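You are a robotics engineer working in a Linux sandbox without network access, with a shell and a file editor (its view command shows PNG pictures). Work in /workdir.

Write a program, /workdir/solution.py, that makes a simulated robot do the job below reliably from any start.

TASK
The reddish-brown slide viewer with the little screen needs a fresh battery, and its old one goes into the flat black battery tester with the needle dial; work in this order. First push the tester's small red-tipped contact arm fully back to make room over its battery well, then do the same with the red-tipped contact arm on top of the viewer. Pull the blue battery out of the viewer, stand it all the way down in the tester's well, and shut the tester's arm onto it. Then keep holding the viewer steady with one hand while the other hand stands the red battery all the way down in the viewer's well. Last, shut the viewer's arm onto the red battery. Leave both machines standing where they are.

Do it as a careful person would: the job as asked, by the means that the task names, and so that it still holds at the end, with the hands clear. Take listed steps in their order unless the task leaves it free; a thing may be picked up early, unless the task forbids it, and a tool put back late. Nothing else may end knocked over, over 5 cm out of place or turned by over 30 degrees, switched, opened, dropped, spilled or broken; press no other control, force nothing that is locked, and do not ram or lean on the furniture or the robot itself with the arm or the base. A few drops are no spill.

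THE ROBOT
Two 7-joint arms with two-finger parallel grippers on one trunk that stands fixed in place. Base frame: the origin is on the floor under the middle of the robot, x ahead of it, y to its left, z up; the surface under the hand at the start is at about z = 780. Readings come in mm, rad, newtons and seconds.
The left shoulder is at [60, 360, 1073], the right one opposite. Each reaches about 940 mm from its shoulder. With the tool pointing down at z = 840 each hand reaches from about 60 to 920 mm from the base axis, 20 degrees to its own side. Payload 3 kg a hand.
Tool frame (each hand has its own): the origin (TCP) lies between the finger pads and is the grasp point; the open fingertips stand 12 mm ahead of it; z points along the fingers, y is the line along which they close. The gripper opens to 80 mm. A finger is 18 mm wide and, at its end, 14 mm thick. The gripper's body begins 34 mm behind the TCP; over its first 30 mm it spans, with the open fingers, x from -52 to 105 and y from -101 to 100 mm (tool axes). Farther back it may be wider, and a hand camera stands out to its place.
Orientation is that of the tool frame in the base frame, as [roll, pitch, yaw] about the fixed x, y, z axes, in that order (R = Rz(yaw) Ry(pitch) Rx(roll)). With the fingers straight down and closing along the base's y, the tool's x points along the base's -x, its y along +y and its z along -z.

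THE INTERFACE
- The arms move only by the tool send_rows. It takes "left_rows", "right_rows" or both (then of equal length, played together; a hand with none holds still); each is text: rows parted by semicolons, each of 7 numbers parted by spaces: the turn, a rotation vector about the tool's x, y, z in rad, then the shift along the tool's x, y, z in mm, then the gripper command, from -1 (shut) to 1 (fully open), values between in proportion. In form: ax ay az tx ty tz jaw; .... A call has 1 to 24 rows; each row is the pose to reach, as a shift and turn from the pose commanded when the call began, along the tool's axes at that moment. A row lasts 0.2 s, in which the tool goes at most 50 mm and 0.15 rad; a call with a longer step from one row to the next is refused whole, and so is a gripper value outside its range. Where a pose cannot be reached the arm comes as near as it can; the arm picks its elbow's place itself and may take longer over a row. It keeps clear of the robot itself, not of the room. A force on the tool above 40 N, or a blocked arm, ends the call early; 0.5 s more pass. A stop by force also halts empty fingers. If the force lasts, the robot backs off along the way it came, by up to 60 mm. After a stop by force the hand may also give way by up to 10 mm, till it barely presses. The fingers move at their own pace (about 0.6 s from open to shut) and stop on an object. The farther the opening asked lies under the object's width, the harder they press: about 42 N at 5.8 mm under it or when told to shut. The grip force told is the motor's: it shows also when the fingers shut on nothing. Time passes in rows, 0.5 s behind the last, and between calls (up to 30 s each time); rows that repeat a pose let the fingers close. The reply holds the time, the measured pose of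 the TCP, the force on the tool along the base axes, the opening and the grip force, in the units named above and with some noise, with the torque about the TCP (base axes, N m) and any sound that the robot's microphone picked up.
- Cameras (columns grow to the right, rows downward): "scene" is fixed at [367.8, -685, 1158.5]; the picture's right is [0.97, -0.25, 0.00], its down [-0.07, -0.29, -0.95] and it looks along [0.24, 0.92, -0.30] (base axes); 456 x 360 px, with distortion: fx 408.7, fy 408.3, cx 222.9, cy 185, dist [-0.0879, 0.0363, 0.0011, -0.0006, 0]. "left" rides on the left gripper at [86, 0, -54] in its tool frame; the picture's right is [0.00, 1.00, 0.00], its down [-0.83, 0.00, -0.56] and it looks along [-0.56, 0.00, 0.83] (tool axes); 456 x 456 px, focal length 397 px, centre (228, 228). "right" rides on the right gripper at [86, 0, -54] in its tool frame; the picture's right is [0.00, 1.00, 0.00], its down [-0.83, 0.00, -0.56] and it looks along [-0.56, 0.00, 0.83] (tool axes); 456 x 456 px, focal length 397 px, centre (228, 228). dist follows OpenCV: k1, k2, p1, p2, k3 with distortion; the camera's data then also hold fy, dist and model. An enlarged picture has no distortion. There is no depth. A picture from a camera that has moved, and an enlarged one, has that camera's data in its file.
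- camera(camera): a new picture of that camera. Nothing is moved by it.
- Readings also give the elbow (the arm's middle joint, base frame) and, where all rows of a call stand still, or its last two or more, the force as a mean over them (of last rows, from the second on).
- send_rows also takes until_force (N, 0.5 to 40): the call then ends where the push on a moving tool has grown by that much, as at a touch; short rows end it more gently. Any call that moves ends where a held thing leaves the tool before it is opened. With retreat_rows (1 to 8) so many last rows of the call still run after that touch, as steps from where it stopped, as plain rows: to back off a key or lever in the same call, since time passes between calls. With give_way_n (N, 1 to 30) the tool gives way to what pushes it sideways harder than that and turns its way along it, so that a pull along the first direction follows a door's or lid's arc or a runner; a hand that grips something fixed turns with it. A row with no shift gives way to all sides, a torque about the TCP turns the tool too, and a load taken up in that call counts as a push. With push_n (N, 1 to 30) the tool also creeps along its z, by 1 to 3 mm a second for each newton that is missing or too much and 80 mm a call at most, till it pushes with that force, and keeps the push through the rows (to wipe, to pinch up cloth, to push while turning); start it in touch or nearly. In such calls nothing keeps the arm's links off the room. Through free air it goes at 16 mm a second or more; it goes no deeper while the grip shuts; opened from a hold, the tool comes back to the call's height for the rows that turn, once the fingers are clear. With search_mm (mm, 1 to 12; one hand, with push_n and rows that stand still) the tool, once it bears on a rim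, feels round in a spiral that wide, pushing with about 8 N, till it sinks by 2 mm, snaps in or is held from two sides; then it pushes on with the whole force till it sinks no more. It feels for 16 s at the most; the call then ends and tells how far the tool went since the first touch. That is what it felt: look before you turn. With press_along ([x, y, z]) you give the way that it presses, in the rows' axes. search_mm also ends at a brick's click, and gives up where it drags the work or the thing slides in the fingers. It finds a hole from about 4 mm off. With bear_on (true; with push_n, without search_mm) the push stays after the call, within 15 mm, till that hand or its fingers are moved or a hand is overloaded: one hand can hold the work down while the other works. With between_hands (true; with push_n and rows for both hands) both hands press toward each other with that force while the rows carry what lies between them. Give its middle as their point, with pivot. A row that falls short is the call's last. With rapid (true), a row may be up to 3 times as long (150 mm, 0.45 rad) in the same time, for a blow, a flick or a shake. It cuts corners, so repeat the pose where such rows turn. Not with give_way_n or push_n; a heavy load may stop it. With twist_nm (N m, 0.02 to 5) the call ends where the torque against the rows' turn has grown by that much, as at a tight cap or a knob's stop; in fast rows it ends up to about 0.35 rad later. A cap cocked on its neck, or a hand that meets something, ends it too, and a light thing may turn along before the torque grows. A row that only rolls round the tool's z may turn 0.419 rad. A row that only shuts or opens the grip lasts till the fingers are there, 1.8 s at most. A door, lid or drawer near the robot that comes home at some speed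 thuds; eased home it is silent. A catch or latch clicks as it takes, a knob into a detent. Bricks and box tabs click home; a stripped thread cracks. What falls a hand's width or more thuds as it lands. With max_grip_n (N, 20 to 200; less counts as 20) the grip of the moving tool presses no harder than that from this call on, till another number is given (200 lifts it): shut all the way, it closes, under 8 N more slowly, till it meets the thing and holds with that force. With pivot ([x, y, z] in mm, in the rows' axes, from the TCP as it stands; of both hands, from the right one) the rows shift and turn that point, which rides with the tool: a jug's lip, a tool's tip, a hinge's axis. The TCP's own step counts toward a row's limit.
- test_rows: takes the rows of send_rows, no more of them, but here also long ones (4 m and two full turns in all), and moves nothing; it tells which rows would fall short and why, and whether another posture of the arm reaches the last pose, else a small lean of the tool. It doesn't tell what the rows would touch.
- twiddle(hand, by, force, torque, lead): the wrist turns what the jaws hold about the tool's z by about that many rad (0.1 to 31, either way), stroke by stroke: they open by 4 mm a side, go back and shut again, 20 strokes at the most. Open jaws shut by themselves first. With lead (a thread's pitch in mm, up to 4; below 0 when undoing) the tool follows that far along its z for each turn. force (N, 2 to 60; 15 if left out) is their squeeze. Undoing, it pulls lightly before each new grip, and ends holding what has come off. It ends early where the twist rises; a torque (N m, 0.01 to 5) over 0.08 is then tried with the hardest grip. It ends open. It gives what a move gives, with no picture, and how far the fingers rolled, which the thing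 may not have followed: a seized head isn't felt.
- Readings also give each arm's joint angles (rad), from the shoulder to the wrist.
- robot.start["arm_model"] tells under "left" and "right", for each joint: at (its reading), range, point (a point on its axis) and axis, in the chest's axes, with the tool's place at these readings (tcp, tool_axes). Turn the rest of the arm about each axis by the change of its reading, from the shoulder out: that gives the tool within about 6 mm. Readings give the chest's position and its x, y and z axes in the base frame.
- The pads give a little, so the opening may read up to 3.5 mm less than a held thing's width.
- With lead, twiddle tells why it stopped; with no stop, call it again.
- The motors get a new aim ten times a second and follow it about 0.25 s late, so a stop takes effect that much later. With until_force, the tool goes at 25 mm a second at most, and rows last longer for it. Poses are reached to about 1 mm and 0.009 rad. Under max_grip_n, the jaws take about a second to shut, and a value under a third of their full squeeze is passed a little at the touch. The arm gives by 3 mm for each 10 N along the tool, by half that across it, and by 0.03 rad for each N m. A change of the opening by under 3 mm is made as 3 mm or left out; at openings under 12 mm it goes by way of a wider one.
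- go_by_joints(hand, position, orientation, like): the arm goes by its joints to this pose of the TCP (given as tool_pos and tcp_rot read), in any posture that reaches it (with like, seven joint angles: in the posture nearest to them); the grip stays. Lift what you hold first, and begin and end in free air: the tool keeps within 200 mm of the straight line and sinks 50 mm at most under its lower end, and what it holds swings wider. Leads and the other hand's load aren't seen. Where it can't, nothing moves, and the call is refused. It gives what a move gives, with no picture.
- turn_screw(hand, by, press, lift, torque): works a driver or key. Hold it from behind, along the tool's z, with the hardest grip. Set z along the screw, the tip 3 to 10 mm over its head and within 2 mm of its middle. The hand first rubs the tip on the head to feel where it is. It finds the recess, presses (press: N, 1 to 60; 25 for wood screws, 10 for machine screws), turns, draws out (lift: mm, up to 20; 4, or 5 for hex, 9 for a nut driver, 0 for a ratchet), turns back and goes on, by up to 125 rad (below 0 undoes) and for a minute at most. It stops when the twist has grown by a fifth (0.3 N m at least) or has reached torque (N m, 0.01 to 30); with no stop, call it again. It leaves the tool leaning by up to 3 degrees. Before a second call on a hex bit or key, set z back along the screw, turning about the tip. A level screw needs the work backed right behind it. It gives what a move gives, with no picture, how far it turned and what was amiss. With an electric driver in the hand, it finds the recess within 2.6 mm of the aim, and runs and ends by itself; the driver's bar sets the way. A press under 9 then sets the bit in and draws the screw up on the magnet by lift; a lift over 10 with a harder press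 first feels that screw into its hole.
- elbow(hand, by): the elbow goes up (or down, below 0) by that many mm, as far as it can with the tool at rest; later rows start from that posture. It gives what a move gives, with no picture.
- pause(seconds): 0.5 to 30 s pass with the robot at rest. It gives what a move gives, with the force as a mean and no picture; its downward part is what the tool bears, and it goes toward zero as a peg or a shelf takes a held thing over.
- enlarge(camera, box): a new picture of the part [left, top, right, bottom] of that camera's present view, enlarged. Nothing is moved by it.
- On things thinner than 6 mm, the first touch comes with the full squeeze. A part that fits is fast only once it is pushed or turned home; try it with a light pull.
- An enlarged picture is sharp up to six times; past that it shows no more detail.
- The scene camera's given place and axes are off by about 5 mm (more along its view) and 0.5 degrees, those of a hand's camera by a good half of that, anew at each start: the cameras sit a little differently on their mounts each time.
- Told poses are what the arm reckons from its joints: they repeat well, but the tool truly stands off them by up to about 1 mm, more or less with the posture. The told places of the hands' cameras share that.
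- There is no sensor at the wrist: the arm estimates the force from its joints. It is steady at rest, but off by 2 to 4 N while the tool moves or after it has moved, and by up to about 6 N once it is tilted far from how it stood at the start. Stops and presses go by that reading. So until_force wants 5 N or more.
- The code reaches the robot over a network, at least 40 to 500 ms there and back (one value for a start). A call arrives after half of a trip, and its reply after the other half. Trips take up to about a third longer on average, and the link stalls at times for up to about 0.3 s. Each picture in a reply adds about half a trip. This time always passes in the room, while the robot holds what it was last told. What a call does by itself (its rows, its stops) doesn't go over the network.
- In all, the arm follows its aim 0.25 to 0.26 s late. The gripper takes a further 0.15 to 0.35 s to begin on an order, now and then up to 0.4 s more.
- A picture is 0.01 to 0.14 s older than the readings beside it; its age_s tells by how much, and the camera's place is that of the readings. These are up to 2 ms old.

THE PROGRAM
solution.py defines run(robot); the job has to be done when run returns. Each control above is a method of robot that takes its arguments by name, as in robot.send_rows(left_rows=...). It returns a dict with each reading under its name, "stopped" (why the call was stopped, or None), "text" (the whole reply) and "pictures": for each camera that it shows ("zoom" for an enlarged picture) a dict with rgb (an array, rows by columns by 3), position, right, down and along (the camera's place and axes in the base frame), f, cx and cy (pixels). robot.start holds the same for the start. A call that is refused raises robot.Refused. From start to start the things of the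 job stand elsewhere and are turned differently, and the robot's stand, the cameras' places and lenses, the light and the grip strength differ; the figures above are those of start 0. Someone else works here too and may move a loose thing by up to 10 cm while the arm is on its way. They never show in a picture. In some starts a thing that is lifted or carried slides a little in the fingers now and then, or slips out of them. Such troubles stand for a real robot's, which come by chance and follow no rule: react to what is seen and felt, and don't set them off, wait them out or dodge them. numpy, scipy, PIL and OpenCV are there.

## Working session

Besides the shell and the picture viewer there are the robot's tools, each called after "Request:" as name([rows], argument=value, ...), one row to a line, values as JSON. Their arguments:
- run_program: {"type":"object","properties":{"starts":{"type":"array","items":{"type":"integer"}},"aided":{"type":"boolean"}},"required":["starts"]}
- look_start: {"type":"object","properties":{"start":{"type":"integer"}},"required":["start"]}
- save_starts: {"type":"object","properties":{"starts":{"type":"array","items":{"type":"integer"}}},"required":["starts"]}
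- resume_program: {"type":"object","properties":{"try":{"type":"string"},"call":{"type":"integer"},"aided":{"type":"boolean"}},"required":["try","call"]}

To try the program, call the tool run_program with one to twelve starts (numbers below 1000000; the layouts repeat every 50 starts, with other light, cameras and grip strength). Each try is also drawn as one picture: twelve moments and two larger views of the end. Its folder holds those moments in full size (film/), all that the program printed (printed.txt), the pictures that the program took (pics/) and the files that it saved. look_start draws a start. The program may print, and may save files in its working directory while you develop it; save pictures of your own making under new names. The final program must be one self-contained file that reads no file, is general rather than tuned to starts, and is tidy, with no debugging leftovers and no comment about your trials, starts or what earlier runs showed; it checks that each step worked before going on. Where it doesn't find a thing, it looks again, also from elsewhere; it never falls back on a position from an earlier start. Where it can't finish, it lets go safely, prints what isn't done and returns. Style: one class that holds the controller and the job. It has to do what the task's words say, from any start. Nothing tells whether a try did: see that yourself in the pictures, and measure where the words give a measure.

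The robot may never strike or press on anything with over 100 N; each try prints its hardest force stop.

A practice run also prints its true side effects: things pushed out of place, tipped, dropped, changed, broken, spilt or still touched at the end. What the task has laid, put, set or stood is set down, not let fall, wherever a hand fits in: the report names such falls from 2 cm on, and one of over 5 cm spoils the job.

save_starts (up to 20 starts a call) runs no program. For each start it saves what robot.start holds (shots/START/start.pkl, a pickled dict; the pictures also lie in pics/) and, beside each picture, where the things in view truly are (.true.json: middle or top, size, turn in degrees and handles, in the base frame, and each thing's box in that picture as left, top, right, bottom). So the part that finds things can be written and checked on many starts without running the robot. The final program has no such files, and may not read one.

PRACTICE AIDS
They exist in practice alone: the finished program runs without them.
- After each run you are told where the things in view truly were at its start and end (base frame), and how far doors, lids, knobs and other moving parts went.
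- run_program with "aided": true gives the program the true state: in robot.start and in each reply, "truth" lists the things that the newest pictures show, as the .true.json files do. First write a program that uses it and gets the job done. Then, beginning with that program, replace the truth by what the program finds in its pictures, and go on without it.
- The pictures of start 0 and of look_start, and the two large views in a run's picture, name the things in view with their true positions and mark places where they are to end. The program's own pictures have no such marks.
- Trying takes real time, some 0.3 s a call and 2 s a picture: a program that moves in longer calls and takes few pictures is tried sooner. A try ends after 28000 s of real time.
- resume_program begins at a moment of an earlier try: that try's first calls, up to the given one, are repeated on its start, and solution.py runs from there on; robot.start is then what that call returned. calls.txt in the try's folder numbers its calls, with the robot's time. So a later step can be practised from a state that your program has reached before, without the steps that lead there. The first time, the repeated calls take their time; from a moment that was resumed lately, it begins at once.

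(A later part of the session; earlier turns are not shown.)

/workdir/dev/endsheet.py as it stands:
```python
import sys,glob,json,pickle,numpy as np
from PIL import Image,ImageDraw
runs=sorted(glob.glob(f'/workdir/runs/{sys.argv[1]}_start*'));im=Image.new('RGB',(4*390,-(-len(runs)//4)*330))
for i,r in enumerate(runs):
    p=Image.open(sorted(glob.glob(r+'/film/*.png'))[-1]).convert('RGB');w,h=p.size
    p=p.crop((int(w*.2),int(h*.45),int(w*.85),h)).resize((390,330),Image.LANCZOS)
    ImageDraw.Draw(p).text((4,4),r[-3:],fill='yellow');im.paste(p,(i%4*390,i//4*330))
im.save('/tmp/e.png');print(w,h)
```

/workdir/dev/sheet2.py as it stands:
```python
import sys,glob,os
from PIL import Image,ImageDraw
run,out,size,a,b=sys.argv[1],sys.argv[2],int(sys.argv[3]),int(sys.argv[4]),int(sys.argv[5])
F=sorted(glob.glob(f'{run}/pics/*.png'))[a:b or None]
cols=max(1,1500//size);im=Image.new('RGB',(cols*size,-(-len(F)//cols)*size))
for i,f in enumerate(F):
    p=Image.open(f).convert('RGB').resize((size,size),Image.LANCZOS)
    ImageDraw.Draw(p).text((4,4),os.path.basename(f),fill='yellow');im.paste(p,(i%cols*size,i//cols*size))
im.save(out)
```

View /tmp/c.png

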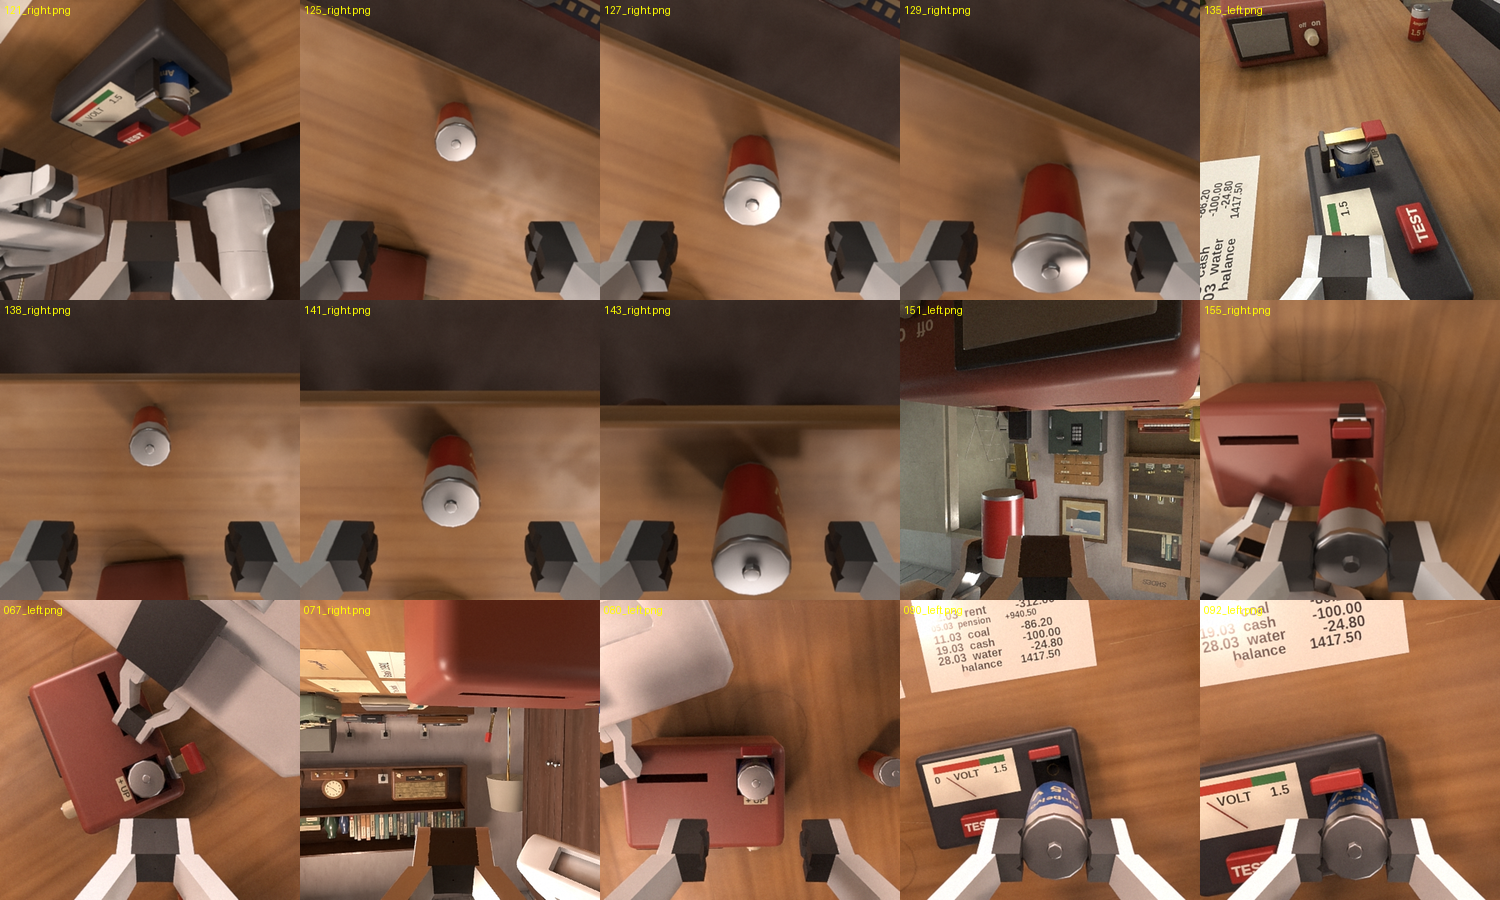

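Request:
run_program(starts=[861,866,880,882,884,885,887,889,890,892,893,895])

```text
start 861: the program ran to its end; ended at 244 s after 130 calls; force stops 0; side effects: none; picture: runs/056_start861/film.png
truly, at the start (base frame, mm): tester contact arm middle [627.0, 90.0, 846.0], turned to -0.0 degrees (shut 0.0, open 100.0); viewer contact arm middle [459.0, -102.0, 877.0], turned to 1.8 degrees (shut 0.0, open 100.0); battery middle [458.0, -110.0, 850.0], turned -11.0 degrees; tester well top [635.0, 90.0, 795.0], turned -90.0 degrees; slide viewer middle [502.0, -101.0, 827.0], turned 169.0 degrees; battery middle [544.0, 107.0, 805.0], turned 34.0 degrees; viewer battery well top [458.0, -110.0, 825.0], turned 169.0 degrees; test key middle [610.0, 152.0, 824.0], slid to -0.0 (shut 0.0, open 4.0); battery tester middle [630.0, 130.0, 812.0], turned -90.0 degrees; book plate middle [772.0, 285.0, 780.0], turned -88.0 degrees; old statement middle [772.0, 110.0, 780.0], turned -92.0 degrees; tare key middle [752.0, 436.0, 805.0], slid to -0.0 (shut 0.0, open 4.0); stamp pad middle [600.0, 500.0, 787.0], turned 90.0 degrees; record card middle [900.0, 285.0, 780.0], turned -90.0 degrees; letter scale middle [820.0, 480.0, 794.0], turned -95.0 degrees
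truly, at the end (base frame, mm): tester contact arm middle [628.0, 91.0, 847.0], turned to 1.5 degrees (shut 0.0, open 100.0); viewer contact arm middle [459.0, -105.0, 877.0], turned to 1.5 degrees (shut 0.0, open 100.0); battery middle [635.0, 90.0, 820.0], turned 80.0 degrees; tester well top [635.0, 91.0, 795.0], turned -90.0 degrees; slide viewer middle [501.0, -102.0, 827.0], turned 170.0 degrees; battery middle [457.0, -113.0, 850.0], turned 76.0 degrees; viewer battery well top [458.0, -113.0, 825.0], turned 170.0 degrees; stamp pad middle [600.0, 500.0, 787.0], turned 90.0 degrees
truly, parts that move: tester contact arm turns from 0 (shut) to 100 (open) degrees: -0 at the start, -0 to 100 on the way, 1.5 at the end; viewer contact arm turns from 0 (shut) to 100 (open) degrees: 1.8 at the start, 1.3 to 100 on the way, 1.5 at the end; test key slides from 0 (shut) to 4 (open) mm: -0 at the start, -0 to -0 on the way, -0 at the end; tare key slides from 0 (shut) to 4 (open) mm: -0 at the start, -0 to -0 on the way, -0 at the end; viewer switch turns from 0 (shut) to 60 (open) degrees: 0 at the start, 0 to 0 on the way, 0 at the end; sorting table middle drawer slides from 0 (shut) to 288 (open) mm: 0 at the start, 0 to 0 on the way, 0 at the end

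start 866: the program ran to its end; ended at 252 s after 125 calls; force stops 0; side effects: none; picture: runs/056_start866/film.png
truly, at the start (base frame, mm): tester contact arm middle [577.0, 140.0, 846.0], turned to -0.0 degrees (shut 0.0, open 100.0); viewer contact arm middle [508.0, -172.0, 877.0], turned to 1.8 degrees (shut 0.0, open 100.0); battery middle [501.0, -173.0, 850.0], turned -84.0 degrees; tester well top [585.0, 140.0, 795.0], turned -90.0 degrees; slide viewer middle [522.0, -212.0, 827.0], turned 96.0 degrees; battery middle [709.0, -54.0, 805.0], turned -65.0 degrees; viewer battery well top [501.0, -173.0, 825.0], turned 96.0 degrees; test key middle [560.0, 202.0, 824.0], slid to -0.0 (shut 0.0, open 4.0); battery tester middle [580.0, 180.0, 812.0], turned -90.0 degrees; viewer switch middle [569.0, -168.0, 816.0], turned to 0.0 degrees (shut 0.0, open 60.0); old statement middle [722.0, 160.0, 780.0], turned -92.0 degrees; book plate middle [722.0, 335.0, 780.0], turned -88.0 degrees; seed envelope middle [850.0, 160.0, 780.0], turned -89.0 degrees; rechargeable battery middle [800.0, -340.0, 805.0], turned -71.0 degrees; record card middle [850.0, 335.0, 780.0], turned -90.0 degrees
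truly, at the end (base frame, mm): tester contact arm middle [578.0, 140.0, 847.0], turned to 1.6 degrees (shut 0.0, open 100.0); viewer contact arm middle [507.0, -172.0, 877.0], turned to 1.4 degrees (shut 0.0, open 100.0); battery middle [586.0, 140.0, 820.0], turned 88.0 degrees; tester well top [585.0, 140.0, 795.0], turned -90.0 degrees; slide viewer middle [521.0, -212.0, 827.0], turned 96.0 degrees; battery middle [499.0, -174.0, 850.0], turned 140.0 degrees; test key middle [560.0, 202.0, 824.0], slid to -0.0 (shut 0.0, open 4.0); viewer switch middle [568.0, -167.0, 816.0], turned to 0.0 degrees (shut 0.0, open 60.0); battery tester middle [580.0, 180.0, 812.0], turned -90.0 degrees
truly, parts that move: tester contact arm turns from 0 (shut) to 100 (open) degrees: -0 at the start, -0 to 100 on the way, 1.6 at the end; viewer contact arm turns from 0 (shut) to 100 (open) degrees: 1.8 at the start, 1.2 to 100 on the way, 1.4 at the end; test key slides from 0 (shut) to 4 (open) mm: -0 at the start, -0 to -0 on the way, -0 at the end; viewer switch turns from 0 (shut) to 60 (open) degrees: 0 at the start, 0 to 0 on the way, 0 at the end; tare key slides from 0 (shut) to 4 (open) mm: -0 at the start, -0 to -0 on the way, -0 at the end

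start 880: the program ran to its end; ended at 247 s after 131 calls; force stops 0; side effects: none; picture: runs/056_start880/film.png
truly, at the start (base frame, mm): tester contact arm middle [577.0, 190.0, 846.0], turned to -0.0 degrees (shut 0.0, open 100.0); viewer contact arm middle [436.0, -156.0, 877.0], turned to 1.8 degrees (shut 0.0, open 100.0); battery middle [436.0, -163.0, 850.0], turned 3.0 degrees; tester well top [585.0, 190.0, 795.0], turned -90.0 degrees; slide viewer middle [476.0, -144.0, 827.0], turned -177.0 degrees; battery middle [623.0, 106.0, 805.0], turned 172.0 degrees; viewer battery well top [436.0, -163.0, 825.0], turned -177.0 degrees; test key middle [560.0, 252.0, 824.0], slid to -0.0 (shut 0.0, open 4.0); battery tester middle [580.0, 230.0, 812.0], turned -90.0 degrees; old statement middle [722.0, 210.0, 780.0], turned -92.0 degrees; book plate middle [722.0, 385.0, 780.0], turned -88.0 degrees; rechargeable battery middle [800.0, -290.0, 805.0], turned -71.0 degrees; seed envelope middle [850.0, 210.0, 780.0], turned -89.0 degrees; rechargeable battery middle [800.0, -335.0, 805.0], turned -180.0 degrees; battery middle [800.0, -380.0, 805.0], turned -157.0 degrees
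truly, at the end (base frame, mm): tester contact arm middle [579.0, 192.0, 847.0], turned to 1.4 degrees (shut 0.0, open 100.0); viewer contact arm middle [437.0, -160.0, 877.0], turned to 1.7 degrees (shut 0.0, open 100.0); battery middle [587.0, 191.0, 820.0], turned 101.0 degrees; tester well top [586.0, 192.0, 795.0], turned -90.0 degrees; slide viewer middle [477.0, -146.0, 827.0], turned -175.0 degrees; battery middle [438.0, -168.0, 850.0], turned 128.0 degrees; viewer battery well top [437.0, -167.0, 825.0], turned -175.0 degrees; stamp pad middle [550.0, 600.0, 787.0], turned 90.0 degrees; test key middle [561.0, 254.0, 824.0], slid to -0.0 (shut 0.0, open 4.0); battery tester middle [581.0, 232.0, 812.0], turned -90.0 degrees
truly, parts that move: tester contact arm turns from 0 (shut) to 100 (open) degrees: -0 at the start, -0 to 100 on the way, 1.4 at the end; viewer contact arm turns from 0 (shut) to 100 (open) degrees: 1.8 at the start, 1.3 to 100 on the way, 1.7 at the end; test key slides from 0 (shut) to 4 (open) mm: -0 at the start, -0 to -0 on the way, -0 at the end; viewer switch turns from 0 (shut) to 60 (open) degrees: 0 at the start, 0 to 0 on the way, 0 at the end; sorting table left drawer slides from 0 (shut) to 288 (open) mm: 0 at the start, 0 to 0 on the way, 0 at the end; tare key slides from 0 (shut) to 4 (open) mm: -0 at the start, -0 to -0 on the way, -0 at the end; sorting table middle drawer slides from 0 (shut) to 288 (open) mm: 0 at the start, 0 to 0 on the way, 0 at the end

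start 882: the program ran to its end; ended at 274 s after 137 calls; force stops 0; side effects: none; picture: runs/056_start882/film.png
truly, at the start (base frame, mm): tester contact arm middle [627.0, 140.0, 846.0], turned to -0.0 degrees (shut 0.0, open 100.0); viewer contact arm middle [619.0, -26.0, 877.0], turned to 1.8 degrees (shut 0.0, open 100.0); battery middle [616.0, -32.0, 850.0], turned -23.0 degrees; tester well top [635.0, 140.0, 795.0], turned -90.0 degrees; slide viewer middle [660.0, -32.0, 827.0], turned 157.0 degrees; battery middle [462.0, 199.0, 805.0], turned 180.0 degrees; viewer battery well top [616.0, -33.0, 825.0], turned 157.0 degrees; test key middle [610.0, 202.0, 824.0], slid to -0.0 (shut 0.0, open 4.0); battery tester middle [630.0, 180.0, 812.0], turned -90.0 degrees; stamp pad middle [600.0, 550.0, 787.0], turned 90.0 degrees; tare key middle [752.0, 486.0, 805.0], slid to -0.0 (shut 0.0, open 4.0); book plate middle [772.0, 335.0, 780.0], turned -88.0 degrees; rechargeable battery middle [850.0, -340.0, 805.0], turned -71.0 degrees; rubber stamp middle [925.0, -120.0, 819.0], turned -90.0 degrees; staple strip middle [915.0, -230.0, 783.0], turned -90.0 degrees; rechargeable battery middle [850.0, -385.0, 805.0], turned -180.0 degrees
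truly, at the end (base frame, mm): tester contact arm middle [631.0, 139.0, 847.0], turned to 1.4 degrees (shut 0.0, open 100.0); viewer contact arm middle [618.0, -27.0, 877.0], turned to 1.8 degrees (shut 0.0, open 100.0); battery middle [638.0, 139.0, 820.0], turned 78.0 degrees; tester well top [638.0, 140.0, 795.0], turned -88.0 degrees; slide viewer middle [660.0, -33.0, 827.0], turned 158.0 degrees; battery middle [614.0, -35.0, 850.0], turned -84.0 degrees; viewer battery well top [615.0, -34.0, 825.0], turned 158.0 degrees; stamp pad middle [600.0, 550.0, 787.0], turned 90.0 degrees; test key middle [611.0, 201.0, 824.0], slid to -0.0 (shut 0.0, open 4.0)
truly, parts that move: tester contact arm turns from 0 (shut) to 100 (open) degrees: -0 at the start, -0 to 100 on the way, 1.4 at the end; viewer contact arm turns from 0 (shut) to 100 (open) degrees: 1.8 at the start, 1.1 to 100 on the way, 1.8 at the end; test key slides from 0 (shut) to 4 (open) mm: -0 at the start, -0 to -0 on the way, -0 at the end; tare key slides from 0 (shut) to 4 (open) mm: -0 at the start, -0 to -0 on the way, -0 at the end; sorting table left drawer slides from 0 (shut) to 288 (open) mm: 0 at the start, 0 to 0 on the way, 0 at the end; viewer switch turns from 0 (shut) to 60 (open) degrees: 0 at the start, 0 to 0 on the way, 0 at the end; sorting table middle drawer slides from 0 (shut) to 288 (open) mm: 0 at the start, 0 to 0 on the way, 0 at the end; seal press lever turns from 0 (shut) to 36 (open) degrees: -0 at the start, -0 to -0 on the way, -0 at the end

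start 884: the program ran to its end; ended at 248 s after 130 calls; force stops 0; side effects: none; picture: runs/056_start884/film.png
truly, at the start (base frame, mm): tester contact arm middle [577.0, 190.0, 846.0], turned to -0.0 degrees (shut 0.0, open 100.0); viewer contact arm middle [499.0, -56.0, 877.0], turned to 1.8 degrees (shut 0.0, open 100.0); battery middle [492.0, -59.0, 850.0], turned -64.0 degrees; tester well top [585.0, 190.0, 795.0], turned -90.0 degrees; slide viewer middle [526.0, -88.0, 827.0], turned 116.0 degrees; battery middle [539.0, 120.0, 805.0], turned -121.0 degrees; test key middle [560.0, 252.0, 824.0], slid to -0.0 (shut 0.0, open 4.0); battery tester middle [580.0, 230.0, 812.0], turned -90.0 degrees; rechargeable battery middle [800.0, -290.0, 805.0], turned -71.0 degrees; old statement middle [722.0, 210.0, 780.0], turned -92.0 degrees; rechargeable battery middle [800.0, -335.0, 805.0], turned -180.0 degrees; book plate middle [722.0, 385.0, 780.0], turned -88.0 degrees; battery middle [800.0, -380.0, 805.0], turned -157.0 degrees; staple strip middle [865.0, -250.0, 783.0], turned -76.0 degrees; staple strip middle [865.0, -215.0, 783.0], turned -83.0 degrees; staple strip middle [865.0, -180.0, 783.0], turned -90.0 degrees
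truly, at the end (base frame, mm): tester contact arm middle [582.0, 189.0, 847.0], turned to 1.5 degrees (shut 0.0, open 100.0); viewer contact arm middle [496.0, -57.0, 877.0], turned to 1.6 degrees (shut 0.0, open 100.0); battery middle [589.0, 189.0, 820.0], turned 88.0 degrees; tester well top [589.0, 189.0, 795.0], turned -88.0 degrees; slide viewer middle [524.0, -89.0, 827.0], turned 117.0 degrees; battery middle [490.0, -60.0, 850.0], turned -39.0 degrees; viewer battery well top [490.0, -60.0, 825.0], turned 117.0 degrees; stamp pad middle [550.0, 600.0, 787.0], turned 90.0 degrees; test key middle [562.0, 251.0, 824.0], slid to -0.0 (shut 0.0, open 4.0); battery tester middle [583.0, 229.0, 812.0], turned -88.0 degrees
truly, parts that move: tester contact arm turns from 0 (shut) to 100 (open) degrees: -0 at the start, -0 to 100 on the way, 1.5 at the end; viewer contact arm turns from 0 (shut) to 100 (open) degrees: 1.8 at the start, 1.1 to 100 on the way, 1.6 at the end; test key slides from 0 (shut) to 4 (open) mm: -0 at the start, -0 to -0 on the way, -0 at the end; viewer switch turns from 0 (shut) to 60 (open) degrees: 0 at the start, 0 to 0 on the way, 0 at the end; tare key slides from 0 (shut) to 4 (open) mm: -0 at the start, -0 to -0 on the way, -0 at the end; repeat switch slides from 0 (shut) to 30 (open) mm: 0 at the start, 0 to 0 on the way, 0 at the end

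start 885: the program ran to its end; ended at 243 s after 139 calls; force stops 0; side effects: none; picture: runs/056_start885/film.png
truly, at the start (base frame, mm): tester contact arm middle [577.0, 190.0, 846.0], turned to -0.0 degrees (shut 0.0, open 100.0); viewer contact arm middle [808.0, -116.0, 877.0], turned to 1.8 degrees (shut 0.0, open 100.0); battery middle [815.0, -114.0, 850.0], turned 111.0 degrees; tester well top [585.0, 190.0, 795.0], turned -90.0 degrees; slide viewer middle [784.0, -82.0, 827.0], turned -69.0 degrees; battery middle [527.0, -101.0, 805.0], turned 90.0 degrees; viewer battery well top [815.0, -114.0, 825.0], turned -69.0 degrees; test key middle [560.0, 252.0, 824.0], slid to -0.0 (shut 0.0, open 4.0); battery tester middle [580.0, 230.0, 812.0], turned -90.0 degrees; old statement middle [722.0, 210.0, 780.0], turned -92.0 degrees; book plate middle [722.0, 385.0, 780.0], turned -88.0 degrees; viewer switch middle [750.0, -136.0, 816.0], turned to 0.0 degrees (shut 0.0, open 60.0); rechargeable battery middle [800.0, -290.0, 805.0], turned -71.0 degrees; rechargeable battery middle [800.0, -335.0, 805.0], turned -180.0 degrees; seed envelope middle [850.0, 210.0, 780.0], turned -89.0 degrees; battery middle [800.0, -380.0, 805.0], turned -157.0 degrees
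truly, at the end (base frame, mm): tester contact arm middle [579.0, 191.0, 847.0], turned to 1.5 degrees (shut 0.0, open 100.0); viewer contact arm middle [809.0, -113.0, 877.0], turned to 1.3 degrees (shut 0.0, open 100.0); battery middle [586.0, 190.0, 820.0], turned 101.0 degrees; tester well top [587.0, 191.0, 795.0], turned -89.0 degrees; slide viewer middle [784.0, -79.0, 827.0], turned -68.0 degrees; battery middle [815.0, -110.0, 850.0], turned -161.0 degrees; viewer battery well top [816.0, -110.0, 825.0], turned -68.0 degrees; stamp pad middle [550.0, 600.0, 787.0], turned 90.0 degrees; battery tester middle [581.0, 231.0, 812.0], turned -89.0 degrees; tare key middle [702.0, 536.0, 805.0], slid to -0.0 (shut 0.0, open 4.0)
truly, parts that move: tester contact arm turns from 0 (shut) to 100 (open) degrees: -0 at the start, -0 to 100 on the way, 1.5 at the end; viewer contact arm turns from 0 (shut) to 100 (open) degrees: 1.8 at the start, 1.2 to 100 on the way, 1.3 at the end; test key slides from 0 (shut) to 4 (open) mm: -0 at the start, -0 to -0 on the way, -0 at the end; viewer switch turns from 0 (shut) to 60 (open) degrees: 0 at the start, 0 to 0 on the way, 0 at the end; tare key slides from 0 (shut) to 4 (open) mm: -0 at the start, -0 to -0 on the way, -0 at the end; desk stapler lever turns from 0 (shut) to 36 (open) degrees: -0 at the start, -0 to -0 on the way, -0 at the end; number wheel turns from 0 (shut) to 270 (open) degrees: 0 at the start, 0 to 0 on the way, 0 at the end; seal press lever turns from 0 (shut) to 36 (open) degrees: -0 at the start, -0 to -0 on the way, -0 at the end

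start 887: the program ran to its end; ended at 268 s after 147 calls; force stops 0; side effects: none; picture: runs/056_start887/film.png
truly, at the start (base frame, mm): tester contact arm middle [577.0, 190.0, 846.0], turned to -0.0 degrees (shut 0.0, open 100.0); viewer contact arm middle [635.0, -196.0, 877.0], turned to 1.8 degrees (shut 0.0, open 100.0); battery middle [633.0, -204.0, 850.0], turned -14.0 degrees; tester well top [585.0, 190.0, 795.0], turned -90.0 degrees; slide viewer middle [678.0, -196.0, 827.0], turned 166.0 degrees; battery middle [696.0, -38.0, 805.0], turned 108.0 degrees; viewer battery well top [634.0, -204.0, 825.0], turned 166.0 degrees; test key middle [560.0, 252.0, 824.0], slid to -0.0 (shut 0.0, open 4.0); battery tester middle [580.0, 230.0, 812.0], turned -90.0 degrees; old statement middle [722.0, 210.0, 780.0], turned -92.0 degrees; viewer switch middle [652.0, -137.0, 816.0], turned to 0.0 degrees (shut 0.0, open 60.0); seed envelope middle [850.0, 210.0, 780.0], turned -89.0 degrees; book plate middle [722.0, 385.0, 780.0], turned -88.0 degrees; rechargeable battery middle [800.0, -290.0, 805.0], turned -71.0 degrees; rechargeable battery middle [800.0, -335.0, 805.0], turned -180.0 degrees; rubber stamp middle [875.0, -70.0, 819.0], turned -90.0 degrees
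truly, at the end (base frame, mm): tester contact arm middle [578.0, 191.0, 847.0], turned to 1.5 degrees (shut 0.0, open 100.0); viewer contact arm middle [635.0, -197.0, 877.0], turned to 1.3 degrees (shut 0.0, open 100.0); battery middle [585.0, 191.0, 820.0], turned 94.0 degrees; tester well top [585.0, 191.0, 795.0], turned -90.0 degrees; slide viewer middle [677.0, -197.0, 827.0], turned 167.0 degrees; battery middle [634.0, -203.0, 850.0], turned -42.0 degrees; viewer battery well top [633.0, -204.0, 825.0], turned 167.0 degrees; stamp pad middle [550.0, 600.0, 787.0], turned 90.0 degrees; test key middle [560.0, 253.0, 824.0], slid to -0.0 (shut 0.0, open 4.0); battery tester middle [580.0, 231.0, 812.0], turned -90.0 degrees
truly, parts that move: tester contact arm turns from 0 (shut) to 100 (open) degrees: -0 at the start, -0 to 100 on the way, 1.5 at the end; viewer contact arm turns from 0 (shut) to 100 (open) degrees: 1.8 at the start, 1.2 to 100 on the way, 1.3 at the end; test key slides from 0 (shut) to 4 (open) mm: -0 at the start, -0 to -0 on the way, -0 at the end; viewer switch turns from 0 (shut) to 60 (open) degrees: 0 at the start, 0 to 0 on the way, 0 at the end; sorting table left drawer slides from 0 (shut) to 288 (open) mm: 0 at the start, 0 to 0 on the way, 0 at the end; tare key slides from 0 (shut) to 4 (open) mm: -0 at the start, -0 to -0 on the way, -0 at the end; sorting table middle drawer slides from 0 (shut) to 288 (open) mm: 0 at the start, 0 to 0 on the way, 0 at the end

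start 889: the program ran to its end; ended at 346 s after 154 calls; force stops 0; side effects: none; picture: runs/056_start889/film.png
truly, at the start (base frame, mm): tester contact arm middle [577.0, 140.0, 846.0], turned to -0.0 degrees (shut 0.0, open 100.0); viewer contact arm middle [776.0, -150.0, 877.0], turned to 1.8 degrees (shut 0.0, open 100.0); battery middle [769.0, -148.0, 850.0], turned -112.0 degrees; tester well top [585.0, 140.0, 795.0], turned -90.0 degrees; slide viewer middle [770.0, -192.0, 827.0], turned 68.0 degrees; battery middle [590.0, -127.0, 805.0], turned -118.0 degrees; viewer battery well top [769.0, -148.0, 825.0], turned 68.0 degrees; test key middle [560.0, 202.0, 824.0], slid to -0.0 (shut 0.0, open 4.0); battery tester middle [580.0, 180.0, 812.0], turned -90.0 degrees; old statement middle [722.0, 160.0, 780.0], turned -92.0 degrees; book plate middle [722.0, 335.0, 780.0], turned -88.0 degrees; seed envelope middle [850.0, 160.0, 780.0], turned -89.0 degrees; record card middle [850.0, 335.0, 780.0], turned -90.0 degrees; sorting table middle drawer middle [611.0, -200.0, 683.0], slid to 0.0 (shut 0.0, open 288.0); sorting table left drawer middle [611.0, 307.0, 683.0], slid to 0.0 (shut 0.0, open 288.0); rechargeable battery middle [800.0, -340.0, 805.0], turned -71.0 degrees
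truly, at the end (base frame, mm): tester contact arm middle [579.0, 140.0, 847.0], turned to 1.6 degrees (shut 0.0, open 100.0); viewer contact arm middle [774.0, -150.0, 877.0], turned to 1.5 degrees (shut 0.0, open 100.0); battery middle [586.0, 140.0, 820.0], turned 81.0 degrees; tester well top [586.0, 140.0, 795.0], turned -89.0 degrees; slide viewer middle [769.0, -192.0, 827.0], turned 69.0 degrees; battery middle [768.0, -148.0, 850.0], turned -152.0 degrees; viewer battery well top [767.0, -148.0, 825.0], turned 69.0 degrees; stamp pad middle [550.0, 550.0, 787.0], turned 90.0 degrees; test key middle [561.0, 201.0, 824.0], slid to -0.0 (shut 0.0, open 4.0); battery tester middle [581.0, 180.0, 812.0], turned -89.0 degrees
truly, parts that move: tester contact arm turns from 0 (shut) to 100 (open) degrees: -0 at the start, -0 to 100 on the way, 1.6 at the end; viewer contact arm turns from 0 (shut) to 100 (open) degrees: 1.8 at the start, 1.1 to 100 on the way, 1.5 at the end; test key slides from 0 (shut) to 4 (open) mm: -0 at the start, -0 to -0 on the way, -0 at the end; sorting table middle drawer slides from 0 (shut) to 288 (open) mm: 0 at the start, 0 to 0 on the way, 0 at the end; sorting table left drawer slides from 0 (shut) to 288 (open) mm: 0 at the start, 0 to 0 on the way, 0 at the end; tare key slides from 0 (shut) to 4 (open) mm: -0 at the start, -0 to -0 on the way, -0 at the end; desk stapler lever turns from 0 (shut) to 36 (open) degrees: -0 at the start, -0 to -0 on the way, -0 at the end; number wheel turns from 0 (shut) to 270 (open) degrees: 0 at the start, 0 to 0 on the way, 0 at the end

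start 890: the program ran to its end; ended at 227 s after 130 calls; force stops 0; side effects: none; picture: runs/056_start890/film.png
truly, at the start (base frame, mm): tester contact arm middle [577.0, 140.0, 846.0], turned to -0.0 degrees (shut 0.0, open 100.0); viewer contact arm middle [696.0, -214.0, 877.0], turned to 1.8 degrees (shut 0.0, open 100.0); battery middle [703.0, -214.0, 850.0], turned 96.0 degrees; tester well top [585.0, 140.0, 795.0], turned -90.0 degrees; slide viewer middle [682.0, -175.0, 827.0], turned -84.0 degrees; battery middle [499.0, 78.0, 805.0], turned 158.0 degrees; viewer battery well top [703.0, -214.0, 825.0], turned -84.0 degrees; test key middle [560.0, 202.0, 824.0], slid to -0.0 (shut 0.0, open 4.0); battery tester middle [580.0, 180.0, 812.0], turned -90.0 degrees; old statement middle [722.0, 160.0, 780.0], turned -92.0 degrees; viewer switch middle [635.0, -218.0, 816.0], turned to 0.0 degrees (shut 0.0, open 60.0); book plate middle [722.0, 335.0, 780.0], turned -88.0 degrees; seed envelope middle [850.0, 160.0, 780.0], turned -89.0 degrees; rechargeable battery middle [800.0, -340.0, 805.0], turned -71.0 degrees
truly, at the end (base frame, mm): tester contact arm middle [578.0, 141.0, 847.0], turned to 1.6 degrees (shut 0.0, open 100.0); viewer contact arm middle [697.0, -212.0, 877.0], turned to 1.5 degrees (shut 0.0, open 100.0); battery middle [586.0, 140.0, 820.0], turned 80.0 degrees; tester well top [586.0, 141.0, 795.0], turned -90.0 degrees; slide viewer middle [682.0, -173.0, 827.0], turned -84.0 degrees; battery middle [704.0, -211.0, 850.0], turned 127.0 degrees; viewer battery well top [704.0, -212.0, 825.0], turned -84.0 degrees; stamp pad middle [550.0, 550.0, 787.0], turned 90.0 degrees; viewer switch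 middle [635.0, -217.0, 816.0], turned to 0.0 degrees (shut 0.0, open 60.0); battery tester middle [580.0, 181.0, 812.0], turned -90.0 degrees
truly, parts that move: tester contact arm turns from 0 (shut) to 100 (open) degrees: -0 at the start, -0 to 100 on the way, 1.6 at the end; viewer contact arm turns from 0 (shut) to 100 (open) degrees: 1.8 at the start, 1.2 to 100 on the way, 1.5 at the end; test key slides from 0 (shut) to 4 (open) mm: -0 at the start, -0 to -0 on the way, -0 at the end; viewer switch turns from 0 (shut) to 60 (open) degrees: 0 at the start, 0 to 0 on the way, 0 at the end; tare key slides from 0 (shut) to 4 (open) mm: -0 at the start, -0 to -0 on the way, -0 at the end; repeat switch slides from 0 (shut) to 30 (open) mm: 0 at the start, 0 to 0 on the way, 0 at the end; number wheel turns from 0 (shut) to 270 (open) degrees: 0 at the start, 0 to 0 on the way, 0 at the end

start 892: the program ran to its end; ended at 270 s after 136 calls; force stops 0; side effects: none; picture: runs/056_start892/film.png
truly, at the start (base frame, mm): tester contact arm middle [577.0, 140.0, 846.0], turned to -0.0 degrees (shut 0.0, open 100.0); viewer contact arm middle [791.0, 9.0, 877.0], turned to 1.8 degrees (shut 0.0, open 100.0); battery middle [793.0, 16.0, 850.0], turned 165.0 degrees; tester well top [585.0, 140.0, 795.0], turned -90.0 degrees; slide viewer middle [749.0, 10.0, 827.0], turned -15.0 degrees; battery middle [645.0, 41.0, 805.0], turned 10.0 degrees; viewer battery well top [793.0, 17.0, 825.0], turned -15.0 degrees; test key middle [560.0, 202.0, 824.0], slid to -0.0 (shut 0.0, open 4.0); battery tester middle [580.0, 180.0, 812.0], turned -90.0 degrees; book plate middle [722.0, 335.0, 780.0], turned -88.0 degrees; viewer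 switch middle [773.0, -49.0, 816.0], turned to 0.0 degrees (shut 0.0, open 60.0); stamp pad middle [550.0, 550.0, 787.0], turned 90.0 degrees; tare key middle [702.0, 486.0, 805.0], slid to -0.0 (shut 0.0, open 4.0); old statement middle [722.0, 160.0, 780.0], turned -92.0 degrees; rechargeable battery middle [800.0, -340.0, 805.0], turned -71.0 degrees; rubber stamp middle [875.0, -120.0, 819.0], turned -90.0 degrees
truly, at the end (base frame, mm): tester contact arm middle [578.0, 140.0, 847.0], turned to 1.7 degrees (shut 0.0, open 100.0); viewer contact arm middle [791.0, 10.0, 877.0], turned to 1.7 degrees (shut 0.0, open 100.0); battery middle [586.0, 141.0, 820.0], turned 60.0 degrees; tester well top [585.0, 140.0, 795.0], turned -90.0 degrees; slide viewer middle [749.0, 11.0, 827.0], turned -15.0 degrees; battery middle [793.0, 17.0, 850.0], turned 93.0 degrees; viewer battery well top [793.0, 17.0, 825.0], turned -15.0 degrees; test key middle [560.0, 202.0, 824.0], slid to -0.0 (shut 0.0, open 4.0); battery tester middle [580.0, 180.0, 812.0], turned -90.0 degrees
truly, parts that move: tester contact arm turns from 0 (shut) to 100 (open) degrees: -0 at the start, -0 to 100 on the way, 1.7 at the end; viewer contact arm turns from 0 (shut) to 100 (open) degrees: 1.8 at the start, 1.1 to 100 on the way, 1.7 at the end; test key slides from 0 (shut) to 4 (open) mm: -0 at the start, -0 to -0 on the way, -0 at the end; viewer switch turns from 0 (shut) to 60 (open) degrees: 0 at the start, 0 to 0 on the way, 0 at the end; tare key slides from 0 (shut) to 4 (open) mm: -0 at the start, -0 to -0 on the way, -0 at the end; number wheel turns from 0 (shut) to 270 (open) degrees: 0 at the start, 0 to 0 on the way, 0 at the end; embosser lever turns from 0 (shut)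 to 35 (open) degrees: -0 at the start, -0 to -0 on the way, -0 at the end

start 893: the program ran to its end; ended at 238 s after 144 calls; force stops 0; side effects: none; picture: runs/056_start893/film.png
truly, at the start (base frame, mm): tester contact arm middle [577.0, 140.0, 846.0], turned to -0.0 degrees (shut 0.0, open 100.0); viewer contact arm middle [677.0, 1.0, 877.0], turned to 1.8 degrees (shut 0.0, open 100.0); battery middle [678.0, 9.0, 850.0], turned 173.0 degrees; tester well top [585.0, 140.0, 795.0], turned -90.0 degrees; slide viewer middle [635.0, -4.0, 827.0], turned -7.0 degrees; battery middle [445.0, 79.0, 805.0], turned 145.0 degrees; viewer battery well top [678.0, 9.0, 825.0], turned -7.0 degrees; test key middle [560.0, 202.0, 824.0], slid to -0.0 (shut 0.0, open 4.0); battery tester middle [580.0, 180.0, 812.0], turned -90.0 degrees; book plate middle [722.0, 335.0, 780.0], turned -88.0 degrees; old statement middle [722.0, 160.0, 780.0], turned -92.0 degrees; tare key middle [702.0, 486.0, 805.0], slid to -0.0 (shut 0.0, open 4.0); stamp pad middle [550.0, 550.0, 787.0], turned 90.0 degrees; record card middle [850.0, 335.0, 780.0], turned -90.0 degrees; seed envelope middle [850.0, 160.0, 780.0], turned -89.0 degrees; viewer switch middle [668.0, -59.0, 816.0], turned to 0.0 degrees (shut 0.0, open 60.0)
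truly, at the end (base frame, mm): tester contact arm middle [580.0, 141.0, 847.0], turned to 1.4 degrees (shut 0.0, open 100.0); viewer contact arm middle [678.0, 3.0, 877.0], turned to 1.5 degrees (shut 0.0, open 100.0); battery middle [588.0, 141.0, 820.0], turned 95.0 degrees; tester well top [587.0, 141.0, 795.0], turned -89.0 degrees; slide viewer middle [636.0, -3.0, 827.0], turned -6.0 degrees; battery middle [678.0, 11.0, 850.0], turned -104.0 degrees; viewer battery well top [678.0, 10.0, 825.0], turned -6.0 degrees; stamp pad middle [550.0, 550.0, 787.0], turned 90.0 degrees; test key middle [561.0, 203.0, 824.0], slid to -0.0 (shut 0.0, open 4.0); battery tester middle [582.0, 181.0, 812.0], turned -89.0 degrees
truly, parts that move: tester contact arm turns from 0 (shut) to 100 (open) degrees: -0 at the start, -0 to 100 on the way, 1.4 at the end; viewer contact arm turns from 0 (shut) to 100 (open) degrees: 1.8 at the start, 1.3 to 100 on the way, 1.5 at the end; test key slides from 0 (shut) to 4 (open) mm: -0 at the start, -0 to -0 on the way, -0 at the end; tare key slides from 0 (shut) to 4 (open) mm: -0 at the start, -0 to -0 on the way, -0 at the end; viewer switch turns from 0 (shut) to 60 (open) degrees: 0 at the start, 0 to 0 on the way, 0 at the end

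start 895: the program ran to its end; ended at 283 s after 148 calls; force stops 0; side effects: none; picture: runs/056_start895/film.png
truly, at the start (base frame, mm): tester contact arm middle [627.0, 190.0, 846.0], turned to -0.0 degrees (shut 0.0, open 100.0); viewer contact arm middle [691.0, -135.0, 877.0], turned to 1.8 degrees (shut 0.0, open 100.0); battery middle [697.0, -131.0, 850.0], turned 127.0 degrees; tester well top [635.0, 190.0, 795.0], turned -90.0 degrees; slide viewer middle [658.0, -109.0, 827.0], turned -53.0 degrees; battery middle [465.0, -64.0, 805.0], turned -38.0 degrees; viewer battery well top [697.0, -131.0, 825.0], turned -53.0 degrees; viewer switch middle [641.0, -171.0, 816.0], turned to 0.0 degrees (shut 0.0, open 60.0); test key middle [610.0, 252.0, 824.0], slid to -0.0 (shut 0.0, open 4.0); battery tester middle [630.0, 230.0, 812.0], turned -90.0 degrees; old statement middle [772.0, 210.0, 780.0], turned -92.0 degrees; rechargeable battery middle [850.0, -290.0, 805.0], turned -71.0 degrees; book plate middle [772.0, 385.0, 780.0], turned -88.0 degrees
truly, at the end (base frame, mm): tester contact arm middle [629.0, 192.0, 847.0], turned to 1.3 degrees (shut 0.0, open 100.0); viewer contact arm middle [692.0, -133.0, 877.0], turned to 1.5 degrees (shut 0.0, open 100.0); battery middle [636.0, 191.0, 820.0], turned 79.0 degrees; tester well top [636.0, 192.0, 795.0], turned -90.0 degrees; slide viewer middle [659.0, -107.0, 827.0], turned -52.0 degrees; battery middle [697.0, -128.0, 850.0], turned -63.0 degrees; viewer battery well top [698.0, -128.0, 825.0], turned -52.0 degrees; stamp pad middle [600.0, 600.0, 787.0], turned 90.0 degrees; test key middle [611.0, 254.0, 824.0], slid to -0.0 (shut 0.0, open 4.0);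 battery tester middle [631.0, 232.0, 812.0], turned -90.0 degrees
truly, parts that move: tester contact arm turns from 0 (shut) to 100 (open) degrees: -0 at the start, -0 to 100 on the way, 1.3 at the end; viewer contact arm turns from 0 (shut) to 100 (open) degrees: 1.8 at the start, 1.1 to 100 on the way, 1.5 at the end; viewer switch turns from 0 (shut) to 60 (open) degrees: 0 at the start, 0 to 0 on the way, 0 at the end; test key slides from 0 (shut) to 4 (open) mm: -0 at the start, -0 to -0 on the way, -0 at the end; tare key slides from 0 (shut) to 4 (open) mm: -0 at the start, -0 to -0 on the way, -0 at the end; seal press lever turns from 0 (shut) to 36 (open) degrees: -0 at the start, -0 to -0 on the way, -0 at the end
```

```bash
cd /workdir; for d in runs/056_start*; do echo -n "${d##*start}: "; awk '{c=$4; printf "%s", (c=="camera"?"C":(c=="send_rows"?"r":"g"))}' $d/calls.txt | cut -c40-; echo; cat $d/printed.txt; done | grep .; python3 dev/endsheet.py 056; cmp solution.py runs/056_start895/solution.py && echo same
```

```text
861: rrgggCrrrCrggggCrrrrgCrrrrrgggCrCrrrCggCrrrrgCrrrCrggCrgCrCrCrrrgggCrrrgCrCrrrCrgCrrrCrggCg
866: rggCrrrCrgCrrrrggCrrrrrggCrCrrrCrgggCrrrgCrrrCrgCrgggCrCrCrrrggCrrrCrCrrrCrgCrrrCrggCg
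880: rgCrrrCrgggCrrrgCrrrCrgCrrrrrggCrCrrrCgggCrrrrggCrrrCrggCrgCrCrCrrrggCrrrCrCrrrCrgCrrrCrggCg
882: ggggCrrrgggCrrrCrgCrrrrgCrrrrrgggCrCrrrCrggggCrrrggCrrrCrgCrggggCrCrCrrrggCrrrCrCrrrCrggCrrrCrggCg
884: rrrggCrrrCrgggCrrrrgCrrrrrgCrCrrrCrgggCrrrgggCrrrCrgCrggggCrCrCrrrggCrrrCrCrrrCrgCrrrCrggCg
885: ggCrrrgCrrrCrgggggCrrrrgCrrrrrgggggCrCrrrCgggCrrrrggCrrrCrgCrgCrCrCrrrgggggCrrrgCrCrrrCrggCrrrCrggCg
887: gCrrrggCrrrCrgCrrrrgCrrrrrgggCrCrrrCrggggCrrrggCrrrCrggCrgggCrCrCrrrgggggCrrrCrCrrrCrggggCrrrrggCrrrCrggg
889: CrrrCrgggggCrrrgCrrrCrggggCrrrrgCrrrrrggggggggCrCrrrCggCrrrrgCrrrCrgCrgCrCrCrrrggggggggCrrrgCgCrCrrrCrgCrrrCrggCgg
890: rrrgCrrrCrgggCrrrrgggCrrrrrgggCrCrrrCggCrrrrggCrrrCrgCrgCrCrCrrrgggCrrrCrCrrrCrggCrrrCrggCg
892: CrrrgCrrrCrgCrrrrrggggggCrCrrrCggCrrrrggCrrrCrgCrgCrCrCrrrgggggCrrrCrCrrrCrrgggCrrrgCrrrCrgggCg
893: CrgggggCrrrgCrrrCrgCgCggCggCrrrrgCrrrrrgggCrCrrrCrggCrrrgggCrrrCrgCrggggCrCrCrrrgggCrrrCrCrrrCrggCrrrCrgg
895: ggCrrrgCrrrCrggCrrrrggCrrrrrggggCrCrrrCgggCrrrrggCrrrCrgCrgCrCrCCgCgCrCrCrrrgggCrrrCrCrrrCrgCrrrrggCrrrCrggCg
640 400
same
```

View /tmp/e.png

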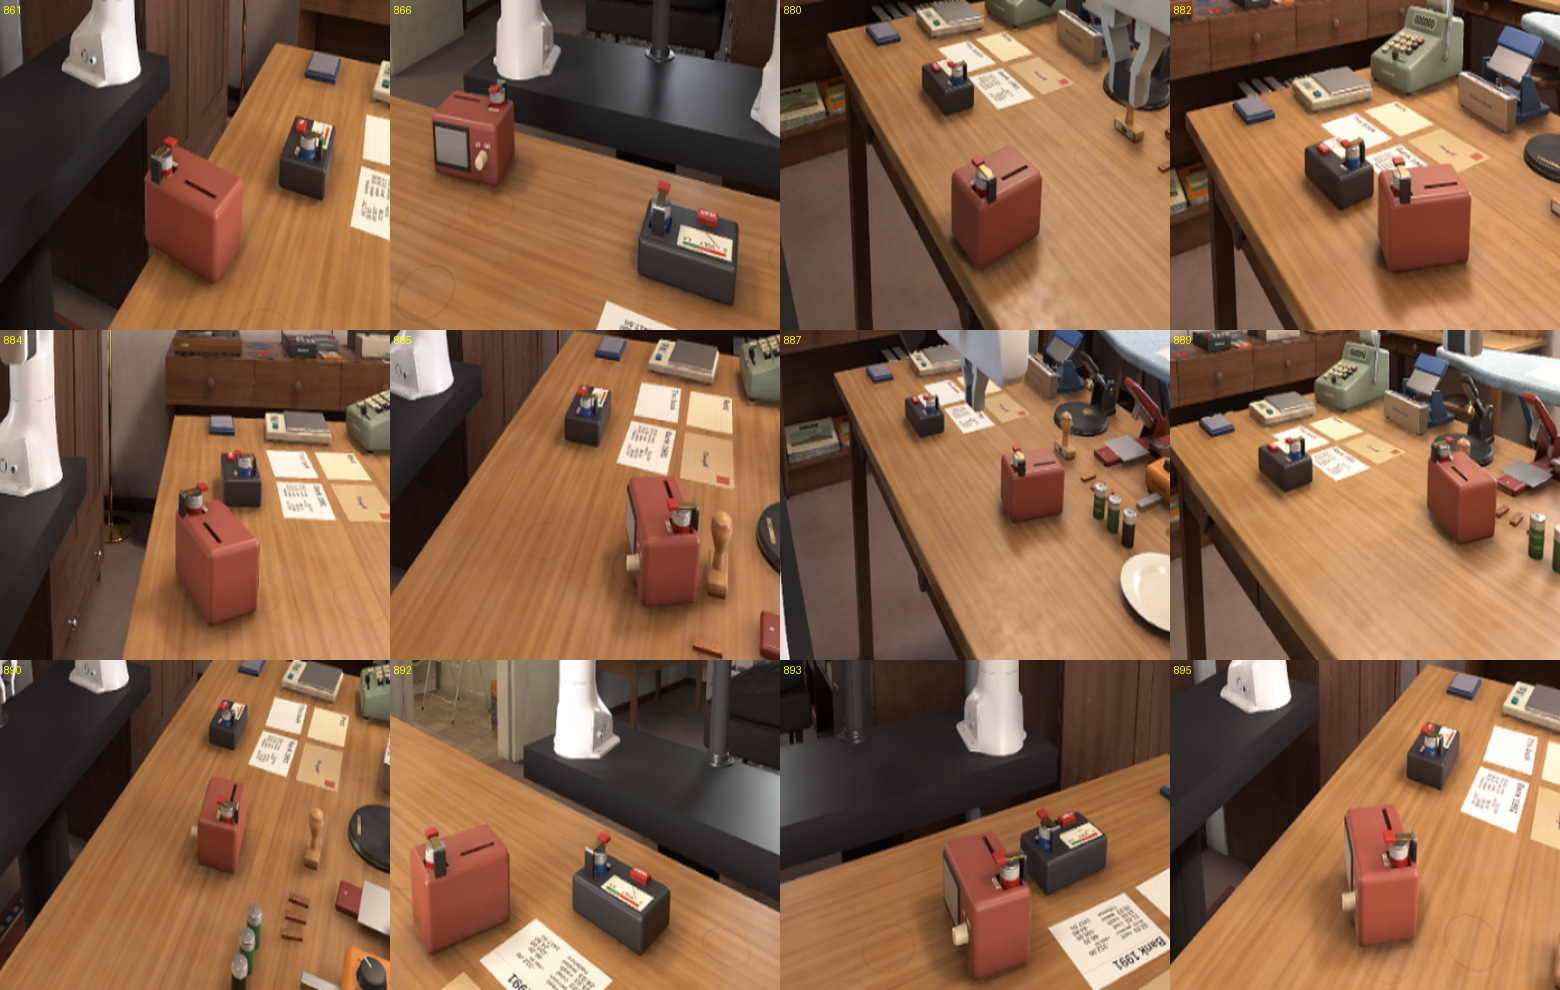

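```bash
cd /workdir; python3 dev/sheet2.py runs/056_start895 /tmp/a.png 250 -17 -5; grep -nE "#|\"\"\"" solution.py | grep -iE "trial|\brun\b|\bruns\b|earlier|debug|start [0-9]" | head
```

```text
(no output)
```

View /tmp/a.png

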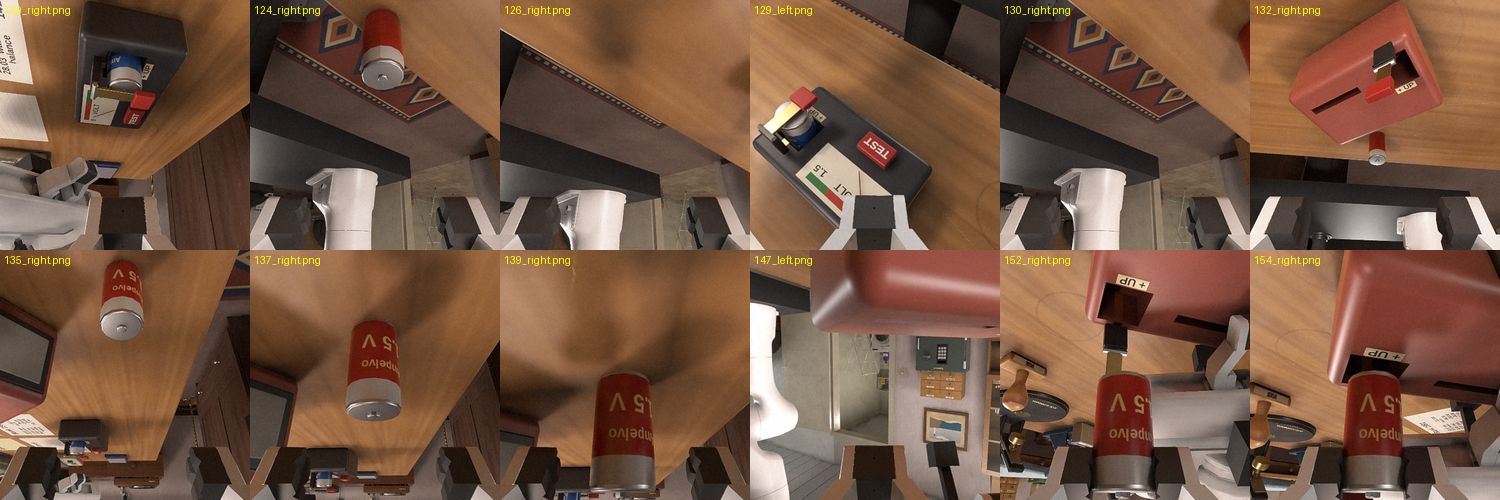

